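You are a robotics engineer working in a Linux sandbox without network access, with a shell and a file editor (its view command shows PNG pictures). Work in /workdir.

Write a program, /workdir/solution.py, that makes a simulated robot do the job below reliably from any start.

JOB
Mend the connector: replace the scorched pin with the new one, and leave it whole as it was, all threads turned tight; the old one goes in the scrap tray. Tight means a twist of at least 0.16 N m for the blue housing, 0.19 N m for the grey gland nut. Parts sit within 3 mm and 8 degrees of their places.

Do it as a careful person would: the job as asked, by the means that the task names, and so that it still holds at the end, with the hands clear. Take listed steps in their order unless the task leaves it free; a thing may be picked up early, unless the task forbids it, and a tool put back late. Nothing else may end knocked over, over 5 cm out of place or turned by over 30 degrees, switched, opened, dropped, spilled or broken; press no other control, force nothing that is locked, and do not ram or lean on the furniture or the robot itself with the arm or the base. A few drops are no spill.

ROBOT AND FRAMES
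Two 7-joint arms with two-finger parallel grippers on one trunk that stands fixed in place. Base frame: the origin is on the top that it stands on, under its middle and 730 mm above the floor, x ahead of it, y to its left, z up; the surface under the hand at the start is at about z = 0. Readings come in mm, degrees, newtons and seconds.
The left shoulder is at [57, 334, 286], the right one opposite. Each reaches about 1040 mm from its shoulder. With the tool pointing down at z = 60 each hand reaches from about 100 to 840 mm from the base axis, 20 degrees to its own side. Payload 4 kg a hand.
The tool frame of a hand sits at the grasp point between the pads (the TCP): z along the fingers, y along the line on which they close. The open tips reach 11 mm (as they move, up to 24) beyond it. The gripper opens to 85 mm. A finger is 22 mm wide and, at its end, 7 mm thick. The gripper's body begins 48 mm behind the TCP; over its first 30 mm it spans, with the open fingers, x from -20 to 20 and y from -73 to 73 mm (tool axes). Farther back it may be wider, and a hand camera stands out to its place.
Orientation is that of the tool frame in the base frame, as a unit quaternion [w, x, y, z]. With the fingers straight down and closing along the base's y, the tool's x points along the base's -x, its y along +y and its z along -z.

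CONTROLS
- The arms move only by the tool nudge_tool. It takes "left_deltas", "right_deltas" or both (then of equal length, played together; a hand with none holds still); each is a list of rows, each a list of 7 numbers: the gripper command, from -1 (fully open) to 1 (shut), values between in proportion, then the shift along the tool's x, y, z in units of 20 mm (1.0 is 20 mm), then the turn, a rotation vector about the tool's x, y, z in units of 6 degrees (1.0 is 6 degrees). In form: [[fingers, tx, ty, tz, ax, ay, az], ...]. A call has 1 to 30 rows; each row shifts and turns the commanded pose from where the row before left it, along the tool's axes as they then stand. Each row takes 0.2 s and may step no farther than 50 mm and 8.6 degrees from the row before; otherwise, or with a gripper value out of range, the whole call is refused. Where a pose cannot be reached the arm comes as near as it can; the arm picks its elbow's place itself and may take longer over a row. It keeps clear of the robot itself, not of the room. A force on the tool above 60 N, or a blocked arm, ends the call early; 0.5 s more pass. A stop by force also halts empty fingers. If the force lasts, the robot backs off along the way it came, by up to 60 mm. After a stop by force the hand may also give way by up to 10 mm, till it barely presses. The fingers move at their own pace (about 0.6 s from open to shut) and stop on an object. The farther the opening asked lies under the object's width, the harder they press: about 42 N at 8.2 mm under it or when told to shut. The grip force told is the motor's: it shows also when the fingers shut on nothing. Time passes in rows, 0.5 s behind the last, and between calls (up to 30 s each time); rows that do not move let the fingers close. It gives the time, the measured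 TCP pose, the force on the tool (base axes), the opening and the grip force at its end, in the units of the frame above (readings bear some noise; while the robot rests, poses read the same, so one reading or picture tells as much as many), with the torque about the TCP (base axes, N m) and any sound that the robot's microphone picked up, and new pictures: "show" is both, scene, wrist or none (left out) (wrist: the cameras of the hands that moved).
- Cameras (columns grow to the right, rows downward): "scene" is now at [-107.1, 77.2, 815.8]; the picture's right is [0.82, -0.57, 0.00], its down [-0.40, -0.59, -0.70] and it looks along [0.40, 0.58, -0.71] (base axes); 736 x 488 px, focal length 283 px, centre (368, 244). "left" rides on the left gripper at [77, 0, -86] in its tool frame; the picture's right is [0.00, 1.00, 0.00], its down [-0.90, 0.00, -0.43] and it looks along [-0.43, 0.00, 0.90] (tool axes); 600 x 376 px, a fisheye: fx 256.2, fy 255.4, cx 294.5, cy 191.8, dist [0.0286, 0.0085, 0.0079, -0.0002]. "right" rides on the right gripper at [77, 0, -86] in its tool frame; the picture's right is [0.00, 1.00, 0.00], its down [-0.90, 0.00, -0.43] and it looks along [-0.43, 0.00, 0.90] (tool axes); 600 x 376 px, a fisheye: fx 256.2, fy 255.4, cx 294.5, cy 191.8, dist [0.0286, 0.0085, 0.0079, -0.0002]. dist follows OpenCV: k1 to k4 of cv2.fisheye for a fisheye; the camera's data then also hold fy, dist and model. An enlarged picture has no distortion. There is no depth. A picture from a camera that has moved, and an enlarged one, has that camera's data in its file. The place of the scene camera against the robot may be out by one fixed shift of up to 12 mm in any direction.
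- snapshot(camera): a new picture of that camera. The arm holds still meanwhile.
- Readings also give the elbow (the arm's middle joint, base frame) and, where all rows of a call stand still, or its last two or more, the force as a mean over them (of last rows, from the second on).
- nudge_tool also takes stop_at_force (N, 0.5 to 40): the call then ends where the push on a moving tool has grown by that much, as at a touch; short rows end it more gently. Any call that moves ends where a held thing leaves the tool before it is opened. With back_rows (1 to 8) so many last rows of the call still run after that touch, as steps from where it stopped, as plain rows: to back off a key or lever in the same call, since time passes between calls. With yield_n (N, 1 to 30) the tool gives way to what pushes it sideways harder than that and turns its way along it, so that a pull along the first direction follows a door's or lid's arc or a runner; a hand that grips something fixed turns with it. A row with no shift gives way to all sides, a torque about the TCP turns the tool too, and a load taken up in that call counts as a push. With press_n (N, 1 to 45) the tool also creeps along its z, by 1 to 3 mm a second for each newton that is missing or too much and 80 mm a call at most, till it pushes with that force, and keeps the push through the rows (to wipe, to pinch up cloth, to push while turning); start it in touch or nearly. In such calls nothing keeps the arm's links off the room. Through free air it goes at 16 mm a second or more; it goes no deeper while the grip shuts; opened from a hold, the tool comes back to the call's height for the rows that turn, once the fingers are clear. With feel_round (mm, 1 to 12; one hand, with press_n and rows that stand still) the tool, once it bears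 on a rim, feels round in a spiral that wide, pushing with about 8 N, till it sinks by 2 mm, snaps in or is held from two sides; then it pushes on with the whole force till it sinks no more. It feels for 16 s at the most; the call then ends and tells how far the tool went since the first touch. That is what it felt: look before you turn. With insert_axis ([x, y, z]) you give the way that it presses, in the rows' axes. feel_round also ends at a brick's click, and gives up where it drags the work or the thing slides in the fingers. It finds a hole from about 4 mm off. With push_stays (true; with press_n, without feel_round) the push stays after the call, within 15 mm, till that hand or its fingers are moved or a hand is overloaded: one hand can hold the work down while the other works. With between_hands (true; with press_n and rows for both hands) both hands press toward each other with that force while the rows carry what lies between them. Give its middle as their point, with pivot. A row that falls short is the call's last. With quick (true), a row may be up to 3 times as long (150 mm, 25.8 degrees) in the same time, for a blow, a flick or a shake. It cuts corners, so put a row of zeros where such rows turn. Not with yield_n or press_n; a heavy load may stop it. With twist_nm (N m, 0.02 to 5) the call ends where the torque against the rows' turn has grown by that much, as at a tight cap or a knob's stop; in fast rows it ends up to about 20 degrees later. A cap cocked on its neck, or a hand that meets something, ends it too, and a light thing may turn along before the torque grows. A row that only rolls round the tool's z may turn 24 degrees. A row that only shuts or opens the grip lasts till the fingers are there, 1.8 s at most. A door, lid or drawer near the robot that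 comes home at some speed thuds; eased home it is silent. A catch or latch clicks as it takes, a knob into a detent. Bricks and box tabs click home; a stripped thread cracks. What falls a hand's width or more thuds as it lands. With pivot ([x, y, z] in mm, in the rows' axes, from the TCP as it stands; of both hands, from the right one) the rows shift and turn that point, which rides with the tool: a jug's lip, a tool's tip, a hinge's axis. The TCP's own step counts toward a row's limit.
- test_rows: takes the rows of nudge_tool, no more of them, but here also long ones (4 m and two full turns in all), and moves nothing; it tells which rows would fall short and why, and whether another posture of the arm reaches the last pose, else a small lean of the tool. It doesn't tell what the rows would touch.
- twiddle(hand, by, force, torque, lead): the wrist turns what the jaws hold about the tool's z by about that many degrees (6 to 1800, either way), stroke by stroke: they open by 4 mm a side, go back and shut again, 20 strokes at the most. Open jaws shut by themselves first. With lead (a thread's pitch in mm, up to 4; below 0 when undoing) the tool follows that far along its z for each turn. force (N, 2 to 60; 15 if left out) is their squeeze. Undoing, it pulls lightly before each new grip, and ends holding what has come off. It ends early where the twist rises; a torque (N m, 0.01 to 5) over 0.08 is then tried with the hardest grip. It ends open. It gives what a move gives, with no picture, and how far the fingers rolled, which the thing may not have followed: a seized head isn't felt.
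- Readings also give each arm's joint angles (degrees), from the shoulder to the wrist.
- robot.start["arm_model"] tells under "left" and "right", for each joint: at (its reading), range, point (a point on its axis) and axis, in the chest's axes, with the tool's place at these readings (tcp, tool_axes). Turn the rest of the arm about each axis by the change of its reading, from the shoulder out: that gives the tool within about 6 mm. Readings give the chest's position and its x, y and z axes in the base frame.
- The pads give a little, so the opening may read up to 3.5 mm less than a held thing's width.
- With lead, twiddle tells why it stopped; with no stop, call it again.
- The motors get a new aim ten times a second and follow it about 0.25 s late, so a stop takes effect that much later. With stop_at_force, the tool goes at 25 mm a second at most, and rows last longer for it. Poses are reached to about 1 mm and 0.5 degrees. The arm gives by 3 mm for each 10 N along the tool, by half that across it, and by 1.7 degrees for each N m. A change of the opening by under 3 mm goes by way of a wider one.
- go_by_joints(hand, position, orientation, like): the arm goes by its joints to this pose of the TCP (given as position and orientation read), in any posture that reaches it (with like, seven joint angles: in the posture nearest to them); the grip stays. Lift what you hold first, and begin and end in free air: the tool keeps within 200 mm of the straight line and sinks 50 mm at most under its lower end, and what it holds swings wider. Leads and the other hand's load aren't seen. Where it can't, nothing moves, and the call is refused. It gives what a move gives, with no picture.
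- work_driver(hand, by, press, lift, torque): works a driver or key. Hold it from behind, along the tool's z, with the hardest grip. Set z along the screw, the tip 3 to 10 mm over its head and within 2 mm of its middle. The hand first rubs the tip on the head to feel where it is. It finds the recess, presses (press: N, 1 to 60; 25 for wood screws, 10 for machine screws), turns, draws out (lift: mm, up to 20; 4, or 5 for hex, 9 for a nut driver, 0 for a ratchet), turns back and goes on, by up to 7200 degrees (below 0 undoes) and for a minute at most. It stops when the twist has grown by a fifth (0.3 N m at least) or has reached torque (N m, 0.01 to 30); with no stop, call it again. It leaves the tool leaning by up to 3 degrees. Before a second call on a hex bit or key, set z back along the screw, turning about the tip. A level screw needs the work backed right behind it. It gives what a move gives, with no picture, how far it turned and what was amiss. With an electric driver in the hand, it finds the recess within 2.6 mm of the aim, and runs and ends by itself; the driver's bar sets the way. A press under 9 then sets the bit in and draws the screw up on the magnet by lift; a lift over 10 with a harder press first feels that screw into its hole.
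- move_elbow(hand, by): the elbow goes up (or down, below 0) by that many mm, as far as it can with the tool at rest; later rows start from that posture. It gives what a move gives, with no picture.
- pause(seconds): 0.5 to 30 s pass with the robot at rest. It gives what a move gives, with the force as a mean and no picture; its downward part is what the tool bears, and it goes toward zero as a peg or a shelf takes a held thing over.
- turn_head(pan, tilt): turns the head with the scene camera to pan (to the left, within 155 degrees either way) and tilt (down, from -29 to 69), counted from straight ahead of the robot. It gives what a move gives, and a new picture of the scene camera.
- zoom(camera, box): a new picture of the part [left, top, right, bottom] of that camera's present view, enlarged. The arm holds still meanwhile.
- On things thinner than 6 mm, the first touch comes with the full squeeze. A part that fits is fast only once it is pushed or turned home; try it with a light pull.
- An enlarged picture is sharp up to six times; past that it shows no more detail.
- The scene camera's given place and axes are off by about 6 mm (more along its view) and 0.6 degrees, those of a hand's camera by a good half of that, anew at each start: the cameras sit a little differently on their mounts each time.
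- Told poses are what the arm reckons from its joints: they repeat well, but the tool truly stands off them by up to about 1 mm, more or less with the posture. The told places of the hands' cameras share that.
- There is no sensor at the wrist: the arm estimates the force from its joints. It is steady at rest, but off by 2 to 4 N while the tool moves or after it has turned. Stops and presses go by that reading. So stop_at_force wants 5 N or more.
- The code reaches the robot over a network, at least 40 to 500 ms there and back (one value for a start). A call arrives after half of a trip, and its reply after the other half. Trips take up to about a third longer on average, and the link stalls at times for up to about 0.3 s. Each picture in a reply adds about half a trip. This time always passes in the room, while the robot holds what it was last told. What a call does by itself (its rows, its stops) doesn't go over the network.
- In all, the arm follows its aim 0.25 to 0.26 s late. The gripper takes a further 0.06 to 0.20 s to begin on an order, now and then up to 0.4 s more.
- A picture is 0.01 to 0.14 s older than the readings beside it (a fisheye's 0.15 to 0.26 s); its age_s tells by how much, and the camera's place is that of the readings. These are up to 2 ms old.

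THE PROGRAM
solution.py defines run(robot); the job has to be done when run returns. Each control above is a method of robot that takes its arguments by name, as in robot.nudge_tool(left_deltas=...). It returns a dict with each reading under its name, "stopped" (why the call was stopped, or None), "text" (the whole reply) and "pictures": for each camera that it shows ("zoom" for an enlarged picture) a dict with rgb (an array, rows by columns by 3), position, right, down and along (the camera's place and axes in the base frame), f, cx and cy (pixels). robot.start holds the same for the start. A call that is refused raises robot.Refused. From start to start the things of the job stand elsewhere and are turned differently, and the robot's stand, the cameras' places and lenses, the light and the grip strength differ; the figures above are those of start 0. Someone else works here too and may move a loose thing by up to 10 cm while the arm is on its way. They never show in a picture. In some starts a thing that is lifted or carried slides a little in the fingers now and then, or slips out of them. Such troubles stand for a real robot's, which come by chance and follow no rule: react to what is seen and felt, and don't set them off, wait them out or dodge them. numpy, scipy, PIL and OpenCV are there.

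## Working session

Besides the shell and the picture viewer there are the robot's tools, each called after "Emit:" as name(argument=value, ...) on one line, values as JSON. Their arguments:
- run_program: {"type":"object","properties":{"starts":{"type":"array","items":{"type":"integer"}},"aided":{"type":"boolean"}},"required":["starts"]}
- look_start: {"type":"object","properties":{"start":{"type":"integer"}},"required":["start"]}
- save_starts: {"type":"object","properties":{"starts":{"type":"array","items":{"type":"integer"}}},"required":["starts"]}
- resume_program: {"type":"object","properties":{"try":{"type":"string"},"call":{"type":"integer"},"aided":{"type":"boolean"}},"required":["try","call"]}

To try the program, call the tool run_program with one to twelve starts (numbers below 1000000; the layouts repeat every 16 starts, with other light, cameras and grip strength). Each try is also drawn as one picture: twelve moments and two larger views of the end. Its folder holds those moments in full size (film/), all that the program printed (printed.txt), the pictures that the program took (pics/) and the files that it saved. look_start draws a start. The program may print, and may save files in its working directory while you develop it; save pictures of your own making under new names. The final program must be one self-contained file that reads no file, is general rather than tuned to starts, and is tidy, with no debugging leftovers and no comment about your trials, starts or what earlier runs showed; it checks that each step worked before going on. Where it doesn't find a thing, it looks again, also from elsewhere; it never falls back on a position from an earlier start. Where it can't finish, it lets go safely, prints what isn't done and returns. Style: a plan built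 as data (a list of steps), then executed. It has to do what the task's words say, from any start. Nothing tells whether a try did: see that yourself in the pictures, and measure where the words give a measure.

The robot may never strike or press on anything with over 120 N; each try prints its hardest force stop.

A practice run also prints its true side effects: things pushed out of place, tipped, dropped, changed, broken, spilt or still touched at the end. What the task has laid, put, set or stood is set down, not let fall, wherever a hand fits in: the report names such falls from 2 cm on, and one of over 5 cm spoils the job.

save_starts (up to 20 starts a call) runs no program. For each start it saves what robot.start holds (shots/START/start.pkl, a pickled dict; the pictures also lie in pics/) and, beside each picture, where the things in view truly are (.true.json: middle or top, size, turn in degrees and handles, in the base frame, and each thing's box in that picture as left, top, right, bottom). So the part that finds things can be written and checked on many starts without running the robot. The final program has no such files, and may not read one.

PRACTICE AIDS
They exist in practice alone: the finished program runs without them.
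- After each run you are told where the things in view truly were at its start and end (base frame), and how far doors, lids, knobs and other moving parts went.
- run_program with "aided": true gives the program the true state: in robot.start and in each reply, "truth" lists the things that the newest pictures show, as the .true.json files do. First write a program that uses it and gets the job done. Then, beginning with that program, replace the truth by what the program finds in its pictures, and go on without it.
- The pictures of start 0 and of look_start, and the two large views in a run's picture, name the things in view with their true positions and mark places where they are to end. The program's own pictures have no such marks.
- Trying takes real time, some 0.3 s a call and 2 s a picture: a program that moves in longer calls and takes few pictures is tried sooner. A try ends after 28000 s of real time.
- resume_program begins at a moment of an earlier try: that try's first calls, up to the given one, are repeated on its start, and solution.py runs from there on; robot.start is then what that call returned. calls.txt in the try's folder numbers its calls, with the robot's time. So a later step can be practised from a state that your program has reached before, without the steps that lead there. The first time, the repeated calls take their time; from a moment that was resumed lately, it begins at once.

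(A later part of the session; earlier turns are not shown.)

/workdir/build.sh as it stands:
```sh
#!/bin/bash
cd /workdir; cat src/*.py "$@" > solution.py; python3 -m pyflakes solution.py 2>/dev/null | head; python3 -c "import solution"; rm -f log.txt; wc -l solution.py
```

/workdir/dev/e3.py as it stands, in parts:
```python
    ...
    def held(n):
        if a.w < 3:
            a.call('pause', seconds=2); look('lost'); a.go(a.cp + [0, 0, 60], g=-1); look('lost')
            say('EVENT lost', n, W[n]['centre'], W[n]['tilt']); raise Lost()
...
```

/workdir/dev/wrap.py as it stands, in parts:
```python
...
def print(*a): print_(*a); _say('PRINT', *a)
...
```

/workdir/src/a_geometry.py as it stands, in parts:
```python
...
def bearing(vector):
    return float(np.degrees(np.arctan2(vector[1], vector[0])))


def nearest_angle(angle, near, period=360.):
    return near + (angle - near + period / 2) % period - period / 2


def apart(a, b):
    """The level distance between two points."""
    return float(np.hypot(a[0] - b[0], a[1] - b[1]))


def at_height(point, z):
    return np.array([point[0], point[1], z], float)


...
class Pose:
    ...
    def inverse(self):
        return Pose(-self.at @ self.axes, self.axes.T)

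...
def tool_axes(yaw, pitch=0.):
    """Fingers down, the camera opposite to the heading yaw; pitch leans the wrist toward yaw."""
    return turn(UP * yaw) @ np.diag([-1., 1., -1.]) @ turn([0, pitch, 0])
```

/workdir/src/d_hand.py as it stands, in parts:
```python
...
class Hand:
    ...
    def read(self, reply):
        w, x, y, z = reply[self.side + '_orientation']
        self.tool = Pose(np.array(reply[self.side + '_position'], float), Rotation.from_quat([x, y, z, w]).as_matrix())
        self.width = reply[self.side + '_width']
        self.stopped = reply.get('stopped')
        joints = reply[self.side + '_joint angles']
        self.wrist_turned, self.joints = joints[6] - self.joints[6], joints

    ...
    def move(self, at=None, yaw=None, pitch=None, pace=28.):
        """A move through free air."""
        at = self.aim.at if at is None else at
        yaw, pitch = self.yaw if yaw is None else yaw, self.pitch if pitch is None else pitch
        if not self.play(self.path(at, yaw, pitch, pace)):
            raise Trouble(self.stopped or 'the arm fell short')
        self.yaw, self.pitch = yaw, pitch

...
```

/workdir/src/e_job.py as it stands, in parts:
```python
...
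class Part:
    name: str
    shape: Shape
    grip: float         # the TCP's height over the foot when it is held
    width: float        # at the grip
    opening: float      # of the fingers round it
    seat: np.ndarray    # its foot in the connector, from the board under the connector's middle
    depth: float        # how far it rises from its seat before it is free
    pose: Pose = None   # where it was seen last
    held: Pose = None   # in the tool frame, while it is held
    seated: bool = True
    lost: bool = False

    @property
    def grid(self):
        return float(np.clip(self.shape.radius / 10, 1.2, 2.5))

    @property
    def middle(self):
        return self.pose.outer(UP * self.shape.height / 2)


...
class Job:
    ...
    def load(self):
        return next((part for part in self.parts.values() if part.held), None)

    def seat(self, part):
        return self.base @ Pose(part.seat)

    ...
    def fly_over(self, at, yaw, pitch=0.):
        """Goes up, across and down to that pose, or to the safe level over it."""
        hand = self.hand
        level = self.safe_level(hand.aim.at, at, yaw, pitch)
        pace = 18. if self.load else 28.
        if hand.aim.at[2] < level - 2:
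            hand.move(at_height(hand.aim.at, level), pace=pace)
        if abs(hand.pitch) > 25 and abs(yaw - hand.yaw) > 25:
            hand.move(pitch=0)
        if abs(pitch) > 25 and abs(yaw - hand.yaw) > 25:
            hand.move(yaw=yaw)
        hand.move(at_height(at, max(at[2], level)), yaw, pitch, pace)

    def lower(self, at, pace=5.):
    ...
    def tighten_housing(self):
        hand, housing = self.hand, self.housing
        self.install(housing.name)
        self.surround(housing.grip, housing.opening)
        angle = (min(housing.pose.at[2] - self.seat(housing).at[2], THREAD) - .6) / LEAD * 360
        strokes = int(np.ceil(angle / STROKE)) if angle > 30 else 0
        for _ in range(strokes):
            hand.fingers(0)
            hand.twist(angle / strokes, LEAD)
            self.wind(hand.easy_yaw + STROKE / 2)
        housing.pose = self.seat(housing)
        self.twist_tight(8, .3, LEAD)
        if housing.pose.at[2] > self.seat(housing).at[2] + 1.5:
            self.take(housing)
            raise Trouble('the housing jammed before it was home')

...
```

```bash
cd /workdir && cat dev/wrap.py dev/sum.py dev/tools.py dev/x1.py; ls runs | tail -20
```

```text
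# ======== development wrapper (not part of the final program)
import time as _time, pickle as _pk, sys as _sys, traceback as _tb
_LOG = open('log.txt', 'a')
def _say(*a): print_(*a, file=_LOG, flush=True)
print_ = print
def print(*a): print_(*a); _say('PRINT', *a)
_T = {}; _N = [0]; _VIEWS = []
def _r(x, n=1): return np.round(np.asarray(x, float), n).tolist()
class _Spy:
    def __init__(s, robot): s._r = robot; s.start = robot.start; s.Refused = robot.Refused
    def __getattr__(s, name):
        def call(**k):
            caller = '<'.join(f.name for f in _tb.extract_stack()[-2:-8:-1] if f.name not in ('play', 'carry_out', 'run', '_run', 'wrapped'))
            if _HOOK: _HOOK(s._r, name, k, caller)
            r = getattr(s._r, name)(**k); _N[0] += 1
            for t in r.pop('truth', None) or []:
                n = t['name']
                if 'centre' in t and any(x in n for x in ('pin', 'housing', 'clamp', 'liner', 'shroud', 'tray', 'steel')):
                    o = _T.get(n); _T[n] = t
                    if o and (np.abs(np.subtract(o['centre'], t['centre'])).max() > 1.5 or abs(o['tilt'] - t['tilt']) > 1 or abs(o['yaw'] - t['yaw']) > 3):
                        _say('      T', n, t['centre'], t['yaw'], t['tilt'], t['foot_top_z'])
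            if 'left_position' in r:
                w, x, y, z = r['left_orientation']; R = Rotation.from_quat([x, y, z, w]).as_matrix(); yaw = bearing(R[:, 1]) - 90
                extra = [l for l in r['text'].split('\n') if not l.startswith(('clock', 'left_', 'right_', 'chest', 'head pan', 'left joints allow', 'right joints allow'))]
                _say(f"#{_N[0]} {caller[:44]} t={r['clock']:.0f} p={_r(r['left_position'])} yaw={yaw:.0f} pit={np.degrees(np.arctan2(-R[:, 2] @ heading(yaw), -R[2, 2])):.1f} f={_r(r['left_force'], 0)} w={r['left_width']} j={[int(r['left_joint angles'][i]) for i in (0,1,2,6)]}", ' | '.join(extra).split('; the commanded')[0][:200])
            else: _say(f'#{_N[0]} {caller[:44]} {name}', r['text'][:160] if name == 'test_rows' else '')
            return r
        return call
_HOOK = None
_NAMES = {id(v): k for k, v in list(globals().items()) if isinstance(v, Shape)}
_fit, _scan, _cal = fit, scan, calibrate
_BEST = {}
def _flush():
    for k, (n, q, txt) in _BEST.items(): _say(f'      {k} x{n}', txt)
    _BEST.clear()
def _note(key, q, txt):
    n, q0, t0 = _BEST.get(key, (0, -1, ''))
    _BEST[key] = (n + 1, q, txt) if q > q0 else (n + 1, q0, t0)
def fit(view, shape, guess, *a, **k):
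    f = _fit(view, shape, guess, *a, **k)
    h = view.tool.inverse() @ f.pose if view.tool else f.pose
    _note('fit ' + _NAMES.get(id(shape), 'mix'), f.quality, f'q={f.quality:.2f} at={_r(f.pose.at)} yaw={f.pose.yaw:.1f} lean={f.pose.lean:.1f} hand={_r(h.at)}')
    return f
def scan(view, shape, *a, **k):
    r = _scan(view, shape, *a, **k)
    if r: _note('scan ' + _NAMES.get(id(shape), 'mix'), r[0][0], f's={r[0][0]:.2f} at={_r(r[0][1].at)}')
    return r
def calibrate(*a):
    m, p, q = _cal(*a); _flush(); _say('   CAL', _r(m.at, 2), _r(turn_vector(m.axes), 2), _r(p.at, 2), round(q, 2)); return m, p, q
_say0 = _say
def _say(*a):
    if _BEST and not str(a[0]).startswith('      '): _flush()
    _say0(*a)
_run, _carry = run, carry_out
def carry_out(job, title, *a):
    global _JOB
    _JOB = job; _say('STEP', title); return _carry(job, title, *a)
def run(robot):
    for t in robot.start.get('truth', []) or []:
        if 'centre' in t: _T[t['name']] = t
    try: _run(_Spy(robot))
    finally: _say('END')
import sys,glob,re,os
for d in sorted(glob.glob('/workdir/runs/%s_*'%sys.argv[1]), key=lambda x:int(x.split('start')[-1])):
    L=open(d+'/log.txt').read().split('\n') if os.path.exists(d+'/log.txt') else []
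    t=[re.search(r' t=(\d+)',l) for l in L]; t=[m.group(1) for m in t if m]
    print('==',os.path.basename(d),'t=',t[-1:] , 'calls',sum(l.startswith('#') for l in L))
    step=''
    for i,l in enumerate(L):
        if l.startswith('STEP'): step=l[5:]
        if l.startswith('PRINT') and 'is mended' not in l: print('   ',i+1,l[:200])
        m=re.search(r'fit (\w+) x(\d+) q=([\d.]+)',l)
        if m and float(m.group(3))<float(sys.argv[2] if len(sys.argv)>2 else .7): print('   ',i+1,step[:22],l.strip()[:110])
        if 'CAL' in l and float(l.split()[-1])<.9: print('   ',l)
        if 'fall short' in l: print('   ',i+1,'short')
    import collections
    c=collections.Counter()
    for l in L:
        if l.startswith('STEP'): step=l[5:]
        if re.match(r'#\d+ look<check_hold<put',l): c[step]+=1
    print('    puts:',{k:v for k,v in c.items() if v!=2})
import sys, json, glob, os, cv2, numpy as np
sys.path.insert(0,'/workdir')
def load_src(files=None):
    g={'__name__':'sol'}
    import types
    m=types.ModuleType('sol'); sys.modules['sol']=m
    src=''.join(open(f).read() for f in (files or sorted(glob.glob('/workdir/src/*.py'))))
    exec(compile(src,'sol','exec'),m.__dict__)
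    return m
S=load_src()
def picture(name):
    name=name[:-4] if name.endswith('.png') else name
    p=json.load(open(name+'.json')); p['rgb']=cv2.imread(name+'.png')[:,:,::-1].copy(); return p
CAM=S.Pose(np.array([77.,0,-86]),np.array([[0,1,0],[-.9,0,-.43],[-.43,0,.9]]).T)
u,_,vt=np.linalg.svd(CAM.axes); CAM.axes=u@vt
def view(name,width=None,mount=None):
    v=S.View(picture(name),mount=mount)
    if width is not None: v.tool=v.told@CAM.inverse(); v.width=width
    return v
def draw(v,items,out=None,scale=1.,reach=1.):
    im=cv2.resize(np.ascontiguousarray(v.picture['rgb'][:,:,::-1]),None,fx=scale,fy=scale,interpolation=cv2.INTER_CUBIC)
    for it in items:
        sh,po=it[:2]; ot=it[2] if len(it)>2 else ()
        P,A,g,w=v.edges(sh,po,reach,ot)
        for p,gg,ww in zip(v.project(P),g,w):
            c=(0,255,0) if abs(gg)<.4 and ww>.5 else ((0,255,255) if ww>.5 else (255,0,255))
            cv2.circle(im,tuple(int(x) for x in (p+.5)*scale*16-8),16,c,-1,cv2.LINE_AA,4)
    if out: cv2.imwrite(out,im)
    return im
def mont(ims,cols,out):
    H=max(i.shape[0] for i in ims); W=max(i.shape[1] for i in ims); rows=(len(ims)+cols-1)//cols
    c=np.zeros((rows*H,cols*W,3),np.uint8)
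    for k,i in enumerate(ims): c[k//cols*H:k//cols*H+i.shape[0],k%cols*W:k%cols*W+i.shape[1]]=i
    cv2.imwrite(out,c)

def run(robot):
    class Spy:
        start=robot.start
        def __getattr__(s,n):
            def call(**k):
                r=getattr(robot,n)(**k)
                T={t['name']:t for t in r.get('truth',[]) or []}
                if 'left_position' in r:
                    w, x, y, z = r['left_orientation']; R = Rotation.from_quat([x, y, z, w]).as_matrix()
                    print(file=open('log.txt','a'),*(n, r['clock'], r['left_position'], 'yaw %.1f'%(bearing(R[:, 1]) - 90), 'F', r['left_force'], 'M', r['left_moment'], r['left_width'], r.get('stopped'),
                      [(T[q]['centre'],T[q]['yaw']) for q in ('blue housing','steel holder') if q in T]))
                return r
            return call
    st=dict(robot.start); 
    st['pictures']=robot.snapshot(camera='left')['pictures']
    sp=Spy(); sp.start=st
    h=Hand(sp,'left'); h.yaw=nearest_angle(h.yaw,-139); easy=h.yaw; c=h.tool.at.copy()
    h.asked_width=72
    def stroke(by, pace, tw):
        yaw=h.yaw-by
        ok=h.play(h.path(h.aim.at-UP*3*by/360, yaw, 0, 28, pace), twist_nm=tw)
        if ok: h.yaw=yaw
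        return ok
    for by in (260,260,125):
        h.fingers(72); h.move(yaw=easy+130); h.settle(np.zeros(3),c,.6); h.fingers(0)
        stroke(by,7.5,2.)
    for i in range(12):
        h.twiddle(by=20,force=8,torque=.3,lead=3)
        if h.stopped: break
    h.twiddle(by=6,force=30,torque=.3,lead=3)
    h.fingers(72)
    sp.pause(seconds=.5)
016_start9
017_start2
017_start3
017_start4
017_start7
018_start1
019_start1
020_start0
020_start13
020_start14
020_start18
020_start19
020_start9
021_start18
022_start18
023_start18
024_start0
024_start13
024_start14
024_start9
```

```bash
cd /workdir && sed -n 296,372p src/e_job.py
```

```text
            hand.move(hand.aim.at + UP * 25)
            raise Trouble(f'the fingers did not close on the {part.name}')
        part.held = hand.tool.inverse() @ part.pose
        part.held.at[1] = 0.

    def wind(self, yaw):
        """Lets go of the housing and turns the open hand round it to that yaw."""
        hand = self.hand
        if abs(hand.yaw - yaw) > 5:
            hand.fingers(self.housing.opening)
            hand.move(yaw=yaw)
            hand.settle(np.zeros(3), self.base.at, .6)

    def unscrew(self):
        """Undoes the held housing stroke by stroke, until a light pull finds it free."""
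        hand, housing = self.hand, self.housing
        risen = housing.pose.at[2] - self.seat(housing).at[2]
        for _ in range(7):
            self.wind(hand.easy_yaw - STROKE / 2)
            if hand.asked_width:
                hand.fingers(0)
            if not hand.twist(-STROKE, LEAD):
                raise Trouble(hand.stopped or 'the arm fell short')
            risen, start = risen + LEAD * STROKE / 360, hand.aim.at
            if risen > THREAD - .5:
                housing.held = hand.tool.inverse() @ self.seat(housing).shifted(UP * min(risen, THREAD + .5))
                if hand.feel(UP * 8, .7, 7.):
                    return
                self.check_grip()
                hand.move(start - UP * max(risen - THREAD, 0), pace=2)
                risen = min(risen, THREAD)
        raise Trouble('the housing does not come off its thread')

    def take(self, part):
        """Gets the part into the hand and lifts it free."""
        hand = self.hand
        if part.lost:
            self.search(part)
        screwed = part is self.housing and part.seated
        if not part.held:
            self.grasp(part, hand.easy_yaw - STROKE / 2 if screwed else None)
        if screwed:
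            self.unscrew()
        free = self.seat(part).at[2] + part.depth if part.seated else self.board + 30 * (part is self.new_pin)
        rise = free + CLEARANCE - (hand.tool @ part.held).at[2]
        if rise > 1 and not hand.feel(UP * rise, 5., 12.):
            self.check_grip()
            raise Trouble(f'the {part.name} is caught')
        part.seated = False
        self.check_hold()

    def stance(self, part, foot, yaw):
        """The hand's place, yaw and pitch that hold the part upright with its foot there."""
        axis = part.held.axis
        pitch = float(np.degrees(np.arctan2(axis[0], -axis[2])))
        pitch *= abs(pitch) > .8
        if part is self.keeper and apart(foot, self.base.at) < 20:
            yaw += nearest_angle(self.base.yaw - bearing(tool_axes(yaw, pitch) @ part.held.axes[:, 0]), 0, 120)
        return foot - tool_axes(yaw, pitch) @ part.held.at, yaw, pitch

    def put(self, part, spot=None):
        """Sets the held part down on a spot of the board or, with none, into the connector."""
        hand = self.hand
        thread = UP * THREAD * (part is self.housing)
        goal = spot or self.seat(part).shifted(thread)
        depth = 0. if spot else part.depth - thread[2]
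        yaw = self.best_yaw(part, goal)
        self.fly_over(*self.stance(part, goal.at + UP * (depth + CLEARANCE), yaw))
        for nudge in ((0, 0, 0), (0, 0, 0), (1, 0, 0), (-1, 0, 0), (0, 1, 0), (0, -1, 0)):
            view = self.check_hold(42)
            if not spot:
                if not self.refit_base(view):
                    self.find_base()
                    raise Trouble('the connector was not where it had been')
                goal = self.seat(part).shifted(thread + nudge)
            at, yaw, pitch = self.stance(part, goal.at, yaw)
            hand.move(at_height(at, max(at[2] + depth + 4, hand.aim.at[2])), yaw, pitch, 8)
```

```bash
cd /workdir && ls runs/024_start0 runs/024_start0/film; cat runs/024_start0/log.txt | cut -c1-190 | tail -75
```

```text
runs/024_start0:
calls.txt
film
film.png
log.txt
pics
printed.txt
solution.py

runs/024_start0/film:
00_0s.png
01_24s.png
02_48s.png
03_86s.png
04_110s.png
05_138s.png
06_167s.png
07_210s.png
08_249s.png
09_309s.png
10_369s.png
11_457s.png
#200 feel<put<install t=336 p=[399.6, 619.2, 123.9] yaw=-131 pit=-0.4 f=[-1.0, -1.0, 1.0] w=53.3 j=[-47, 31, -10, -15] stopped in row 5 (left hand): the force on the tool changed by as much 
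#201 look<check_hold<put<install zoom 
      fit HOUSING x1 q=0.83 at=[399.3, 618.9, 73.0] yaw=-80.6 lean=0.0 hand=[0.3, -1.0, 51.2]
#202 fingers<let_go<put<install t=337 p=[399.9, 617.8, 123.5] yaw=-131 pit=0.0 f=[1.0, -1.0, -1.0] w=72.5 j=[-47, 31, -10, -15] 
#203 move<let_go<put<install t=340 p=[399.9, 618.0, 186.9] yaw=-131 pit=0.1 f=[1.0, -3.0, -1.0] w=72.5 j=[-47, 26, -10, -14] 
#204 look<remeasure<put<install zoom 
      scan HOUSING x3 s=0.77 at=[400.4, 620.2, 72.1]
      fit HOUSING x3 q=0.92 at=[399.3, 619.0, 72.7] yaw=73.5 lean=0.0 hand=[0.6, -1.9, 114.3]
STEP screw the housing tight
#205 move<fly_over<hover<surround<tighten_housing t=341 p=[399.6, 617.7, 190.8] yaw=-131 pit=0.0 f=[1.0, -1.0, -2.0] w=72.5 j=[-47, 25, -10, -14] 
#206 move<fly_over<hover<surround<tighten_housing t=346 p=[399.1, 618.8, 191.1] yaw=-1 pit=0.0 f=[-0.0, 1.0, -2.0] w=72.5 j=[-25, 25, 21, -128] 
#207 look<remeasure<hover<surround<tighten_housin zoom 
      scan HOUSING x3 s=0.73 at=[398.3, 618.0, 72.1]
      fit HOUSING x3 q=0.87 at=[398.9, 618.5, 72.3] yaw=73.5 lean=0.0 hand=[0.2, -0.6, 118.9]
#208 fingers<surround<tighten_housing t=347 p=[399.1, 618.8, 191.1] yaw=-1 pit=0.0 f=[0.0, 1.0, -0.0] w=72.5 j=[-25, 25, 21, -128] 
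#209 move<surround<tighten_housing t=348 p=[398.6, 617.9, 191.2] yaw=-1 pit=0.0 f=[2.0, 0.0, 2.0] w=72.5 j=[-25, 25, 21, -128] 
#210 feel<lower<surround<tighten_housing t=351 p=[398.9, 618.0, 123.8] yaw=-1 pit=0.0 f=[-3.0, -0.0, -2.0] w=72.5 j=[-27, 31, 18, -127] 
#211 fingers<tighten_housing t=353 p=[399.1, 619.0, 124.2] yaw=-1 pit=0.0 f=[-3.0, 4.0, -1.0] w=54.9 j=[-27, 31, 18, -127] 
      T blue housing [400.0, 618.0, 110.0] -59.0 0 [70.0, 149.0]
#212 twist<tighten_housing t=360 p=[399.7, 618.1, 121.8] yaw=-215 pit=-0.1 f=[2.0, 2.0, 1.0] w=54.9 j=[-66, 37, -39, 48] 
#213 twist<tighten_housing t=361 p=[399.7, 618.0, 121.8] yaw=-216 pit=-0.1 f=[-1.0, 2.0, 1.0] w=54.9 j=[-66, 37, -40, 49] 
#214 fingers<wind<tighten_housing t=363 p=[399.8, 618.0, 120.6] yaw=-216 pit=-0.1 f=[-1.0, -1.0, -0.0] w=72.5 j=[-66, 37, -40, 49] 
#215 move<wind<tighten_housing t=369 p=[399.2, 618.2, 120.8] yaw=-2 pit=-0.1 f=[0.0, -1.0, 1.0] w=72.5 j=[-27, 31, 19, -124] 
#216 move<wind<tighten_housing t=370 p=[399.4, 618.1, 120.5] yaw=-1 pit=-0.1 f=[0.0, -2.0, 1.0] w=72.5 j=[-27, 31, 18, -127] 
#217 fingers<tighten_housing t=372 p=[399.0, 618.8, 122.0] yaw=-1 pit=0.0 f=[-0.0, 3.0, 2.0] w=54.9 j=[-27, 31, 18, -127] 
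      T blue housing [400.0, 618.0, 108.0] 85.0 0 [69.0, 147.0]
#218 twist<tighten_housing t=380 p=[399.8, 618.1, 119.2] yaw=-215 pit=-0.1 f=[-1.0, -2.0, 3.0] w=54.9 j=[-66, 37, -39, 48] 
#219 twist<tighten_housing t=381 p=[399.8, 618.1, 119.2] yaw=-216 pit=-0.1 f=[-2.0, 1.0, 3.0] w=54.9 j=[-66, 38, -40, 49] 
#220 fingers<wind<tighten_housing t=382 p=[398.9, 617.8, 117.5] yaw=-216 pit=-0.3 f=[-1.0, 2.0, -0.0] w=71.9 j=[-66, 38, -40, 49] 
#221 move<wind<tighten_housing t=389 p=[399.0, 617.9, 118.0] yaw=-3 pit=-0.2 f=[-2.0, 3.0, 2.0] w=71.9 j=[-28, 31, 18, -124] 
#222 move<wind<tighten_housing t=390 p=[399.2, 618.4, 118.5] yaw=-1 pit=-0.3 f=[-0.0, 2.0, 1.0] w=71.9 j=[-27, 31, 18, -126] 
#223 fingers<tighten_housing t=392 p=[399.3, 618.9, 118.8] yaw=-1 pit=-0.3 f=[-0.0, 4.0, 2.0] w=54.9 j=[-27, 31, 18, -126] 
      T blue housing [400.0, 618.0, 106.0] -131.0 0 [67.0, 145.0]
#224 twist<tighten_housing t=398 p=[399.4, 618.2, 116.4] yaw=-215 pit=-0.1 f=[1.0, -1.0, 4.0] w=54.9 j=[-65, 37, -38, 48] 
#225 twist<tighten_housing t=399 p=[399.5, 618.2, 116.3] yaw=-216 pit=-0.2 f=[0.0, 1.0, 1.0] w=54.9 j=[-65, 38, -39, 49] 
#226 fingers<wind<tighten_housing t=400 p=[399.4, 618.3, 115.1] yaw=-217 pit=-0.0 f=[-1.0, 1.0, -1.0] w=72.5 j=[-66, 38, -39, 49] 
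#227 move<wind<tighten_housing t=407 p=[399.3, 617.8, 115.4] yaw=-3 pit=-0.1 f=[0.0, 2.0, -2.0] w=72.5 j=[-27, 32, 19, -124] 
#228 move<wind<tighten_housing t=408 p=[399.3, 618.0, 115.4] yaw=-1 pit=-0.1 f=[0.0, 3.0, -2.0] w=72.5 j=[-26, 32, 19, -125] 
      T blue housing [400.0, 618.0, 106.0] -173.0 0 [67.0, 145.0]
#229 twiddle<twist_tight<tighten_housing t=414 p=[399.4, 618.7, 115.3] yaw=-41 pit=0.0 f=[-2.0, 1.0, 1.0] w=66.7 j=[-30, 31, 15, -88] fingers rolled: 40.0 | strokes: 1
      T new pin [404.0, 630.0, 63.0] -140.0 0 [32.0, 94.0]
      T blue pin [387.0, 616.0, 63.0] -140.0 0 [32.0, 94.0]
      T green pin [408.0, 608.0, 63.0] -140.0 0 [32.0, 94.0]
      T red pin keeper [400.0, 617.0, 92.0] -141.0 0 [78.0, 105.0]
      T black cord clamp [400.0, 617.0, 119.0] -140.0 0 [109.0, 128.0]
      T blue shroud [399.0, 619.0, 49.0] -140.0 0 [24.0, 74.0]
      T blue housing [399.0, 618.0, 105.0] 152.0 0 [66.0, 144.0]
      T steel holder [399.0, 618.0, 28.0] -140.0 0 [10.0, 46.0]
#230 twiddle<twist_tight<tighten_housing t=426 p=[399.0, 619.2, 115.1] yaw=-73 pit=-0.0 f=[0.0, 2.0, -0.0] w=67.3 j=[-35, 31, 7, -61] fingers rolled: 21.0 | strokes: 2 | stopped: the twist a
#231 fingers<twist_tight<tighten_housing t=427 p=[399.0, 619.2, 115.1] yaw=-73 pit=-0.0 f=[-0.0, 2.0, -1.0] w=72.5 j=[-35, 31, 7, -61] 
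#232 move<fly_over<hover<twist_tight<tighten_hous t=429 p=[399.0, 618.7, 184.4] yaw=-73 pit=-0.0 f=[1.0, 2.0, -2.0] w=72.5 j=[-34, 25, 8, -62] 
#233 move<fly_over<hover<twist_tight<tighten_hous t=430 p=[398.3, 617.8, 184.5] yaw=-73 pit=-0.0 f=[1.0, 1.0, -2.0] w=72.5 j=[-34, 25, 8, -62] 
#234 look<remeasure<hover<twist_tight<tighten_hou zoom 
      scan HOUSING x3 s=0.78 at=[397.9, 620.0, 69.1]
      fit HOUSING x3 q=0.88 at=[398.3, 619.0, 67.0] yaw=73.5 lean=0.0 hand=[1.5, -0.2, 117.6]
STEP screw the gland nut tight
#235 move<fly_over<hover<surround<tighten_nut t=433 p=[398.0, 618.5, 185.6] yaw=-1 pit=-0.1 f=[0.0, 2.0, -1.0] w=72.5 j=[-23, 26, 25, -126] 
#236 look<remeasure<hover<surround<tighten_nut zoom 
      scan HOUSING x3 s=0.77 at=[394.8, 618.0, 72.1]
      fit HOUSING x3 q=0.86 at=[398.0, 618.7, 67.1] yaw=73.5 lean=0.0 hand=[-0.2, -0.5, 118.8]
#237 fingers<surround<tighten_nut t=435 p=[398.0, 618.6, 185.6] yaw=-1 pit=-0.1 f=[0.0, 2.0, -1.0] w=52.4 j=[-23, 26, 25, -126] 
#238 move<surround<tighten_nut t=436 p=[398.0, 618.6, 185.6] yaw=-1 pit=-0.1 f=[0.0, 2.0, -1.0] w=52.4 j=[-23, 26, 25, -126] 
#239 feel<lower<surround<tighten_nut t=438 p=[397.8, 618.1, 160.5] yaw=-1 pit=-0.1 f=[0.0, 0.0, 1.0] w=52.4 j=[-23, 28, 24, -125] 
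#240 settle<surround<tighten_nut t=439 p=[398.4, 618.7, 160.3] yaw=-1 pit=-0.1 f=[-1.0, 0.0, 2.0] w=52.4 j=[-23, 28, 24, -125] 
#241 twiddle<twist_tight<tighten_nut t=451 p=[398.6, 619.2, 160.6] yaw=-13 pit=-0.1 f=[1.0, -2.0, 1.0] w=52.1 j=[-25, 28, 22, -115] fingers rolled: 2.0 | strokes: 2 | stopped: the twist at t
#242 fingers<twist_tight<tighten_nut t=452 p=[398.6, 619.2, 160.5] yaw=-13 pit=-0.1 f=[1.0, -2.0, 0.0] w=71.9 j=[-25, 28, 22, -115] 
#243 move<fly_over<hover<twist_tight<tighten_nut t=453 p=[399.0, 619.4, 185.2] yaw=-12 pit=0.1 f=[-1.0, -1.0, 1.0] w=71.9 j=[-24, 26, 23, -115] 
#244 move<fly_over<hover<twist_tight<tighten_nut t=454 p=[398.5, 618.4, 185.0] yaw=-13 pit=0.1 f=[-1.0, -1.0, 1.0] w=71.9 j=[-24, 26, 23, -115] 
#245 look<remeasure<hover<twist_tight<tighten_nut zoom 
      scan HOUSING x3 s=0.78 at=[394.5, 620.2, 72.1]
      fit HOUSING x3 q=0.86 at=[398.5, 618.9, 66.9] yaw=73.5 lean=0.0 hand=[0.1, 0.2, 118.3]
STEP stand clear
#246 move<stand_clear t=457 p=[398.2, 618.7, 290.1] yaw=-12 pit=0.0 f=[-2.0, -1.0, 1.0] w=71.9 j=[-23, 20, 25, -118] 
PRINT The connector is mended and the scorched pin lies in the scrap tray.
END
```

View /workdir/runs/024_start0/film.png

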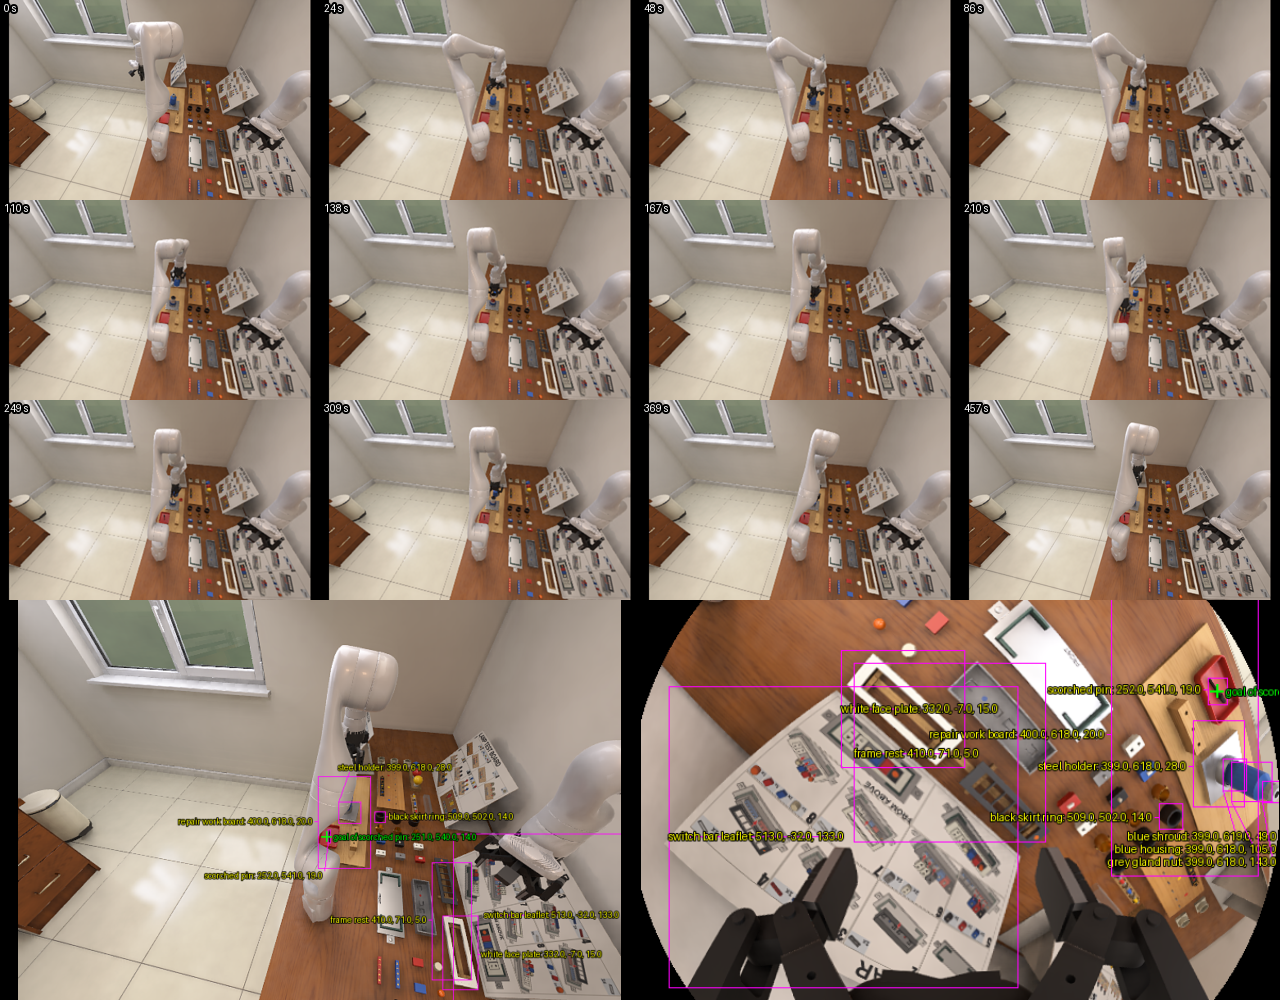

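```bash
cd /workdir && cat runs/024_start0/printed.txt; python3 - <<'E'
import json,glob
f=sorted(glob.glob('shots/0/pics/*.true.json'))
for x in f:
    d=json.load(open(x))
    print(x)
    for t in (d if isinstance(d,list) else d.get('things',d)):
        print('  ',{k:v for k,v in t.items() if k!='box'})
    break
E
grep -h '^#241\|^#230' runs/024_start0/log.txt
```

```text
The connector is mended and the scorched pin lies in the scrap tray.
shots/0/pics/000_left.true.json
   {'name': 'new pin', 'centre': [354.0, 495.0, 43.0], 'size': [12.0, 12.0, 62.0], 'yaw': -135.0, 'tilt': 0, 'foot_top_z': [12.0, 74.0]}
   {'name': 'blue shroud', 'centre': [399.0, 619.0, 49.0], 'size': [56.0, 57.0, 50.0], 'yaw': -135.0, 'tilt': 0, 'foot_top_z': [24.0, 74.0]}
   {'name': 'blue housing', 'centre': [400.0, 619.0, 105.0], 'size': [55.0, 55.0, 78.0], 'yaw': -135.0, 'tilt': 0, 'foot_top_z': [66.0, 144.0]}
   {'name': 'grey gland nut', 'centre': [400.0, 619.0, 143.0], 'size': [35.0, 35.0, 19.0], 'yaw': -135.0, 'tilt': 0, 'foot_top_z': [134.0, 153.0]}
   {'name': 'scrap', 'top': [251.0, 541.0, 14.0], 'size': [104.0, 74.0], 'yaw': -135.0}
   {'name': 'switch bar leaflet', 'centre': [513.0, -32.0, 133.0], 'size': [420.0, 193.0, 265.0], 'yaw': -135.0, 'tilt': 0, 'foot_top_z': [0.0, 265.0]}
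   {'name': 'white face plate', 'centre': [332.0, -7.0, 15.0], 'size': [178.0, 58.0, 9.0], 'yaw': -135.0, 'tilt': 0, 'foot_top_z': [10.0, 19.0]}
   {'name': 'frame rest', 'centre': [410.0, 71.0, 5.0], 'size': [358.0, 64.0, 10.0], 'yaw': -135.0, 'tilt': 0, 'foot_top_z': [0.0, 10.0]}
   {'name': 'grey back box', 'centre': [347.0, 134.0, 13.0], 'size': [174.0, 56.0, 26.0], 'yaw': -135.0, 'tilt': 0, 'foot_top_z': [0.0, 26.0]}
   {'name': 'black grid', 'centre': [488.0, 148.0, 15.0], 'size': [174.0, 50.0, 9.0], 'yaw': -135.0, 'tilt': 0, 'foot_top_z': [10.0, 19.0]}
   {'name': 'cream dimmer knob', 'centre': [247.0, 0.0, 8.0], 'size': [20.0, 20.0, 15.0], 'yaw': -135.0, 'tilt': 0, 'foot_top_z': [0.0, 15.0]}
   {'name': 'red rocker', 'centre': [209.0, 39.0, 6.0], 'size': [19.0, 28.0, 11.0], 'yaw': -135.0, 'tilt': 0, 'foot_top_z': [0.0, 11.0]}
   {'name': 'scrap tray', 'centre': [251.0, 541.0, 21.0], 'size': [110.0, 80.0, 22.0], 'yaw': -135.0, 'tilt': 0, 'foot_top_z': [10.0, 32.0]}
   {'name': 'orange lens', 'centre': [205.0, -42.0, 7.0], 'size': [16.0, 16.0, 14.0], 'yaw': -135.0, 'tilt': 0, 'foot_top_z': [0.0, 14.0]}
   {'name': 'blue rocker', 'centre': [166.0, -4.0, 6.0], 'size': [19.0, 28.0, 11.0], 'yaw': -135.0, 'tilt': 0, 'foot_top_z': [0.0, 11.0]}
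   {'name': 'red switch module', 'centre': [481.0, 254.0, 13.0], 'size': [22.0, 36.0, 26.0], 'yaw': -135.0, 'tilt': 0, 'foot_top_z': [0.0, 26.0]}
#230 twiddle<twist_tight<tighten_housing t=426 p=[399.0, 619.2, 115.1] yaw=-73 pit=-0.0 f=[0.0, 2.0, -0.0] w=67.3 j=[-35, 31, 7, -61] fingers rolled: 21.0 | strokes: 2 | stopped: the twist at the wrist rose to the torque asked for
#241 twiddle<twist_tight<tighten_nut t=451 p=[398.6, 619.2, 160.6] yaw=-13 pit=-0.1 f=[1.0, -2.0, 1.0] w=52.1 j=[-25, 28, 22, -115] fingers rolled: 2.0 | strokes: 2 | stopped: the twist at the wrist rose to the torque asked for
```

```bash
cd /workdir && python3 - <<'E'
import re
p='src/e_job.py'; s=open(p).read()
s=s.replace("""    held: Pose = None   # in the tool frame, while it is held
""","""    held: Pose = None   # in the tool frame, while it is held
    facing: float = None  # its yaw before it was first taken out
""")
s=s.replace("""        part.held = hand.tool.inverse() @ part.pose
        part.held.at[1] = 0.
""","""        part.held = hand.tool.inverse() @ part.pose
        part.held.at[1] = 0.
        if part.facing is None:
            part.facing = part.pose.yaw
""")
s=s.replace("""        if part is self.keeper and apart(foot, self.base.at) < 20:
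            yaw += nearest_angle(self.base.yaw - bearing(tool_axes(yaw, pitch) @ part.held.axes[:, 0]), 0, 120)
""","""        facing = bearing(tool_axes(yaw, pitch) @ part.held.axes[:, 0])
        if part is self.keeper and apart(foot, self.base.at) < 20:
            yaw += nearest_angle(self.base.yaw - facing, 0, 120)
        elif part is self.liner and apart(foot, self.base.at) < 20:
            as_before = nearest_angle(yaw + part.facing - facing, self.hand.easy_yaw)
            yaw = as_before if abs(as_before - self.hand.easy_yaw) < 150 else yaw
""")
s=s.replace("if housing.pose.at[2] > self.seat(housing).at[2] + 1.5:","if housing.pose.at[2] > self.seat(housing).at[2] + 2.2:")
s=s.replace("""        hand.move(at_height(at, max(at[2], level)), yaw, pitch, pace)
""","""        at = at_height(at, max(at[2], level))
        if np.linalg.norm(at - hand.aim.at) > 2 or np.hypot(yaw - hand.yaw, pitch - hand.pitch) > 1:
            hand.move(at, yaw, pitch, pace)
""")
open(p,'w').write(s)
E
./build.sh dev/wrap.py
```

```text
1365 solution.py
```

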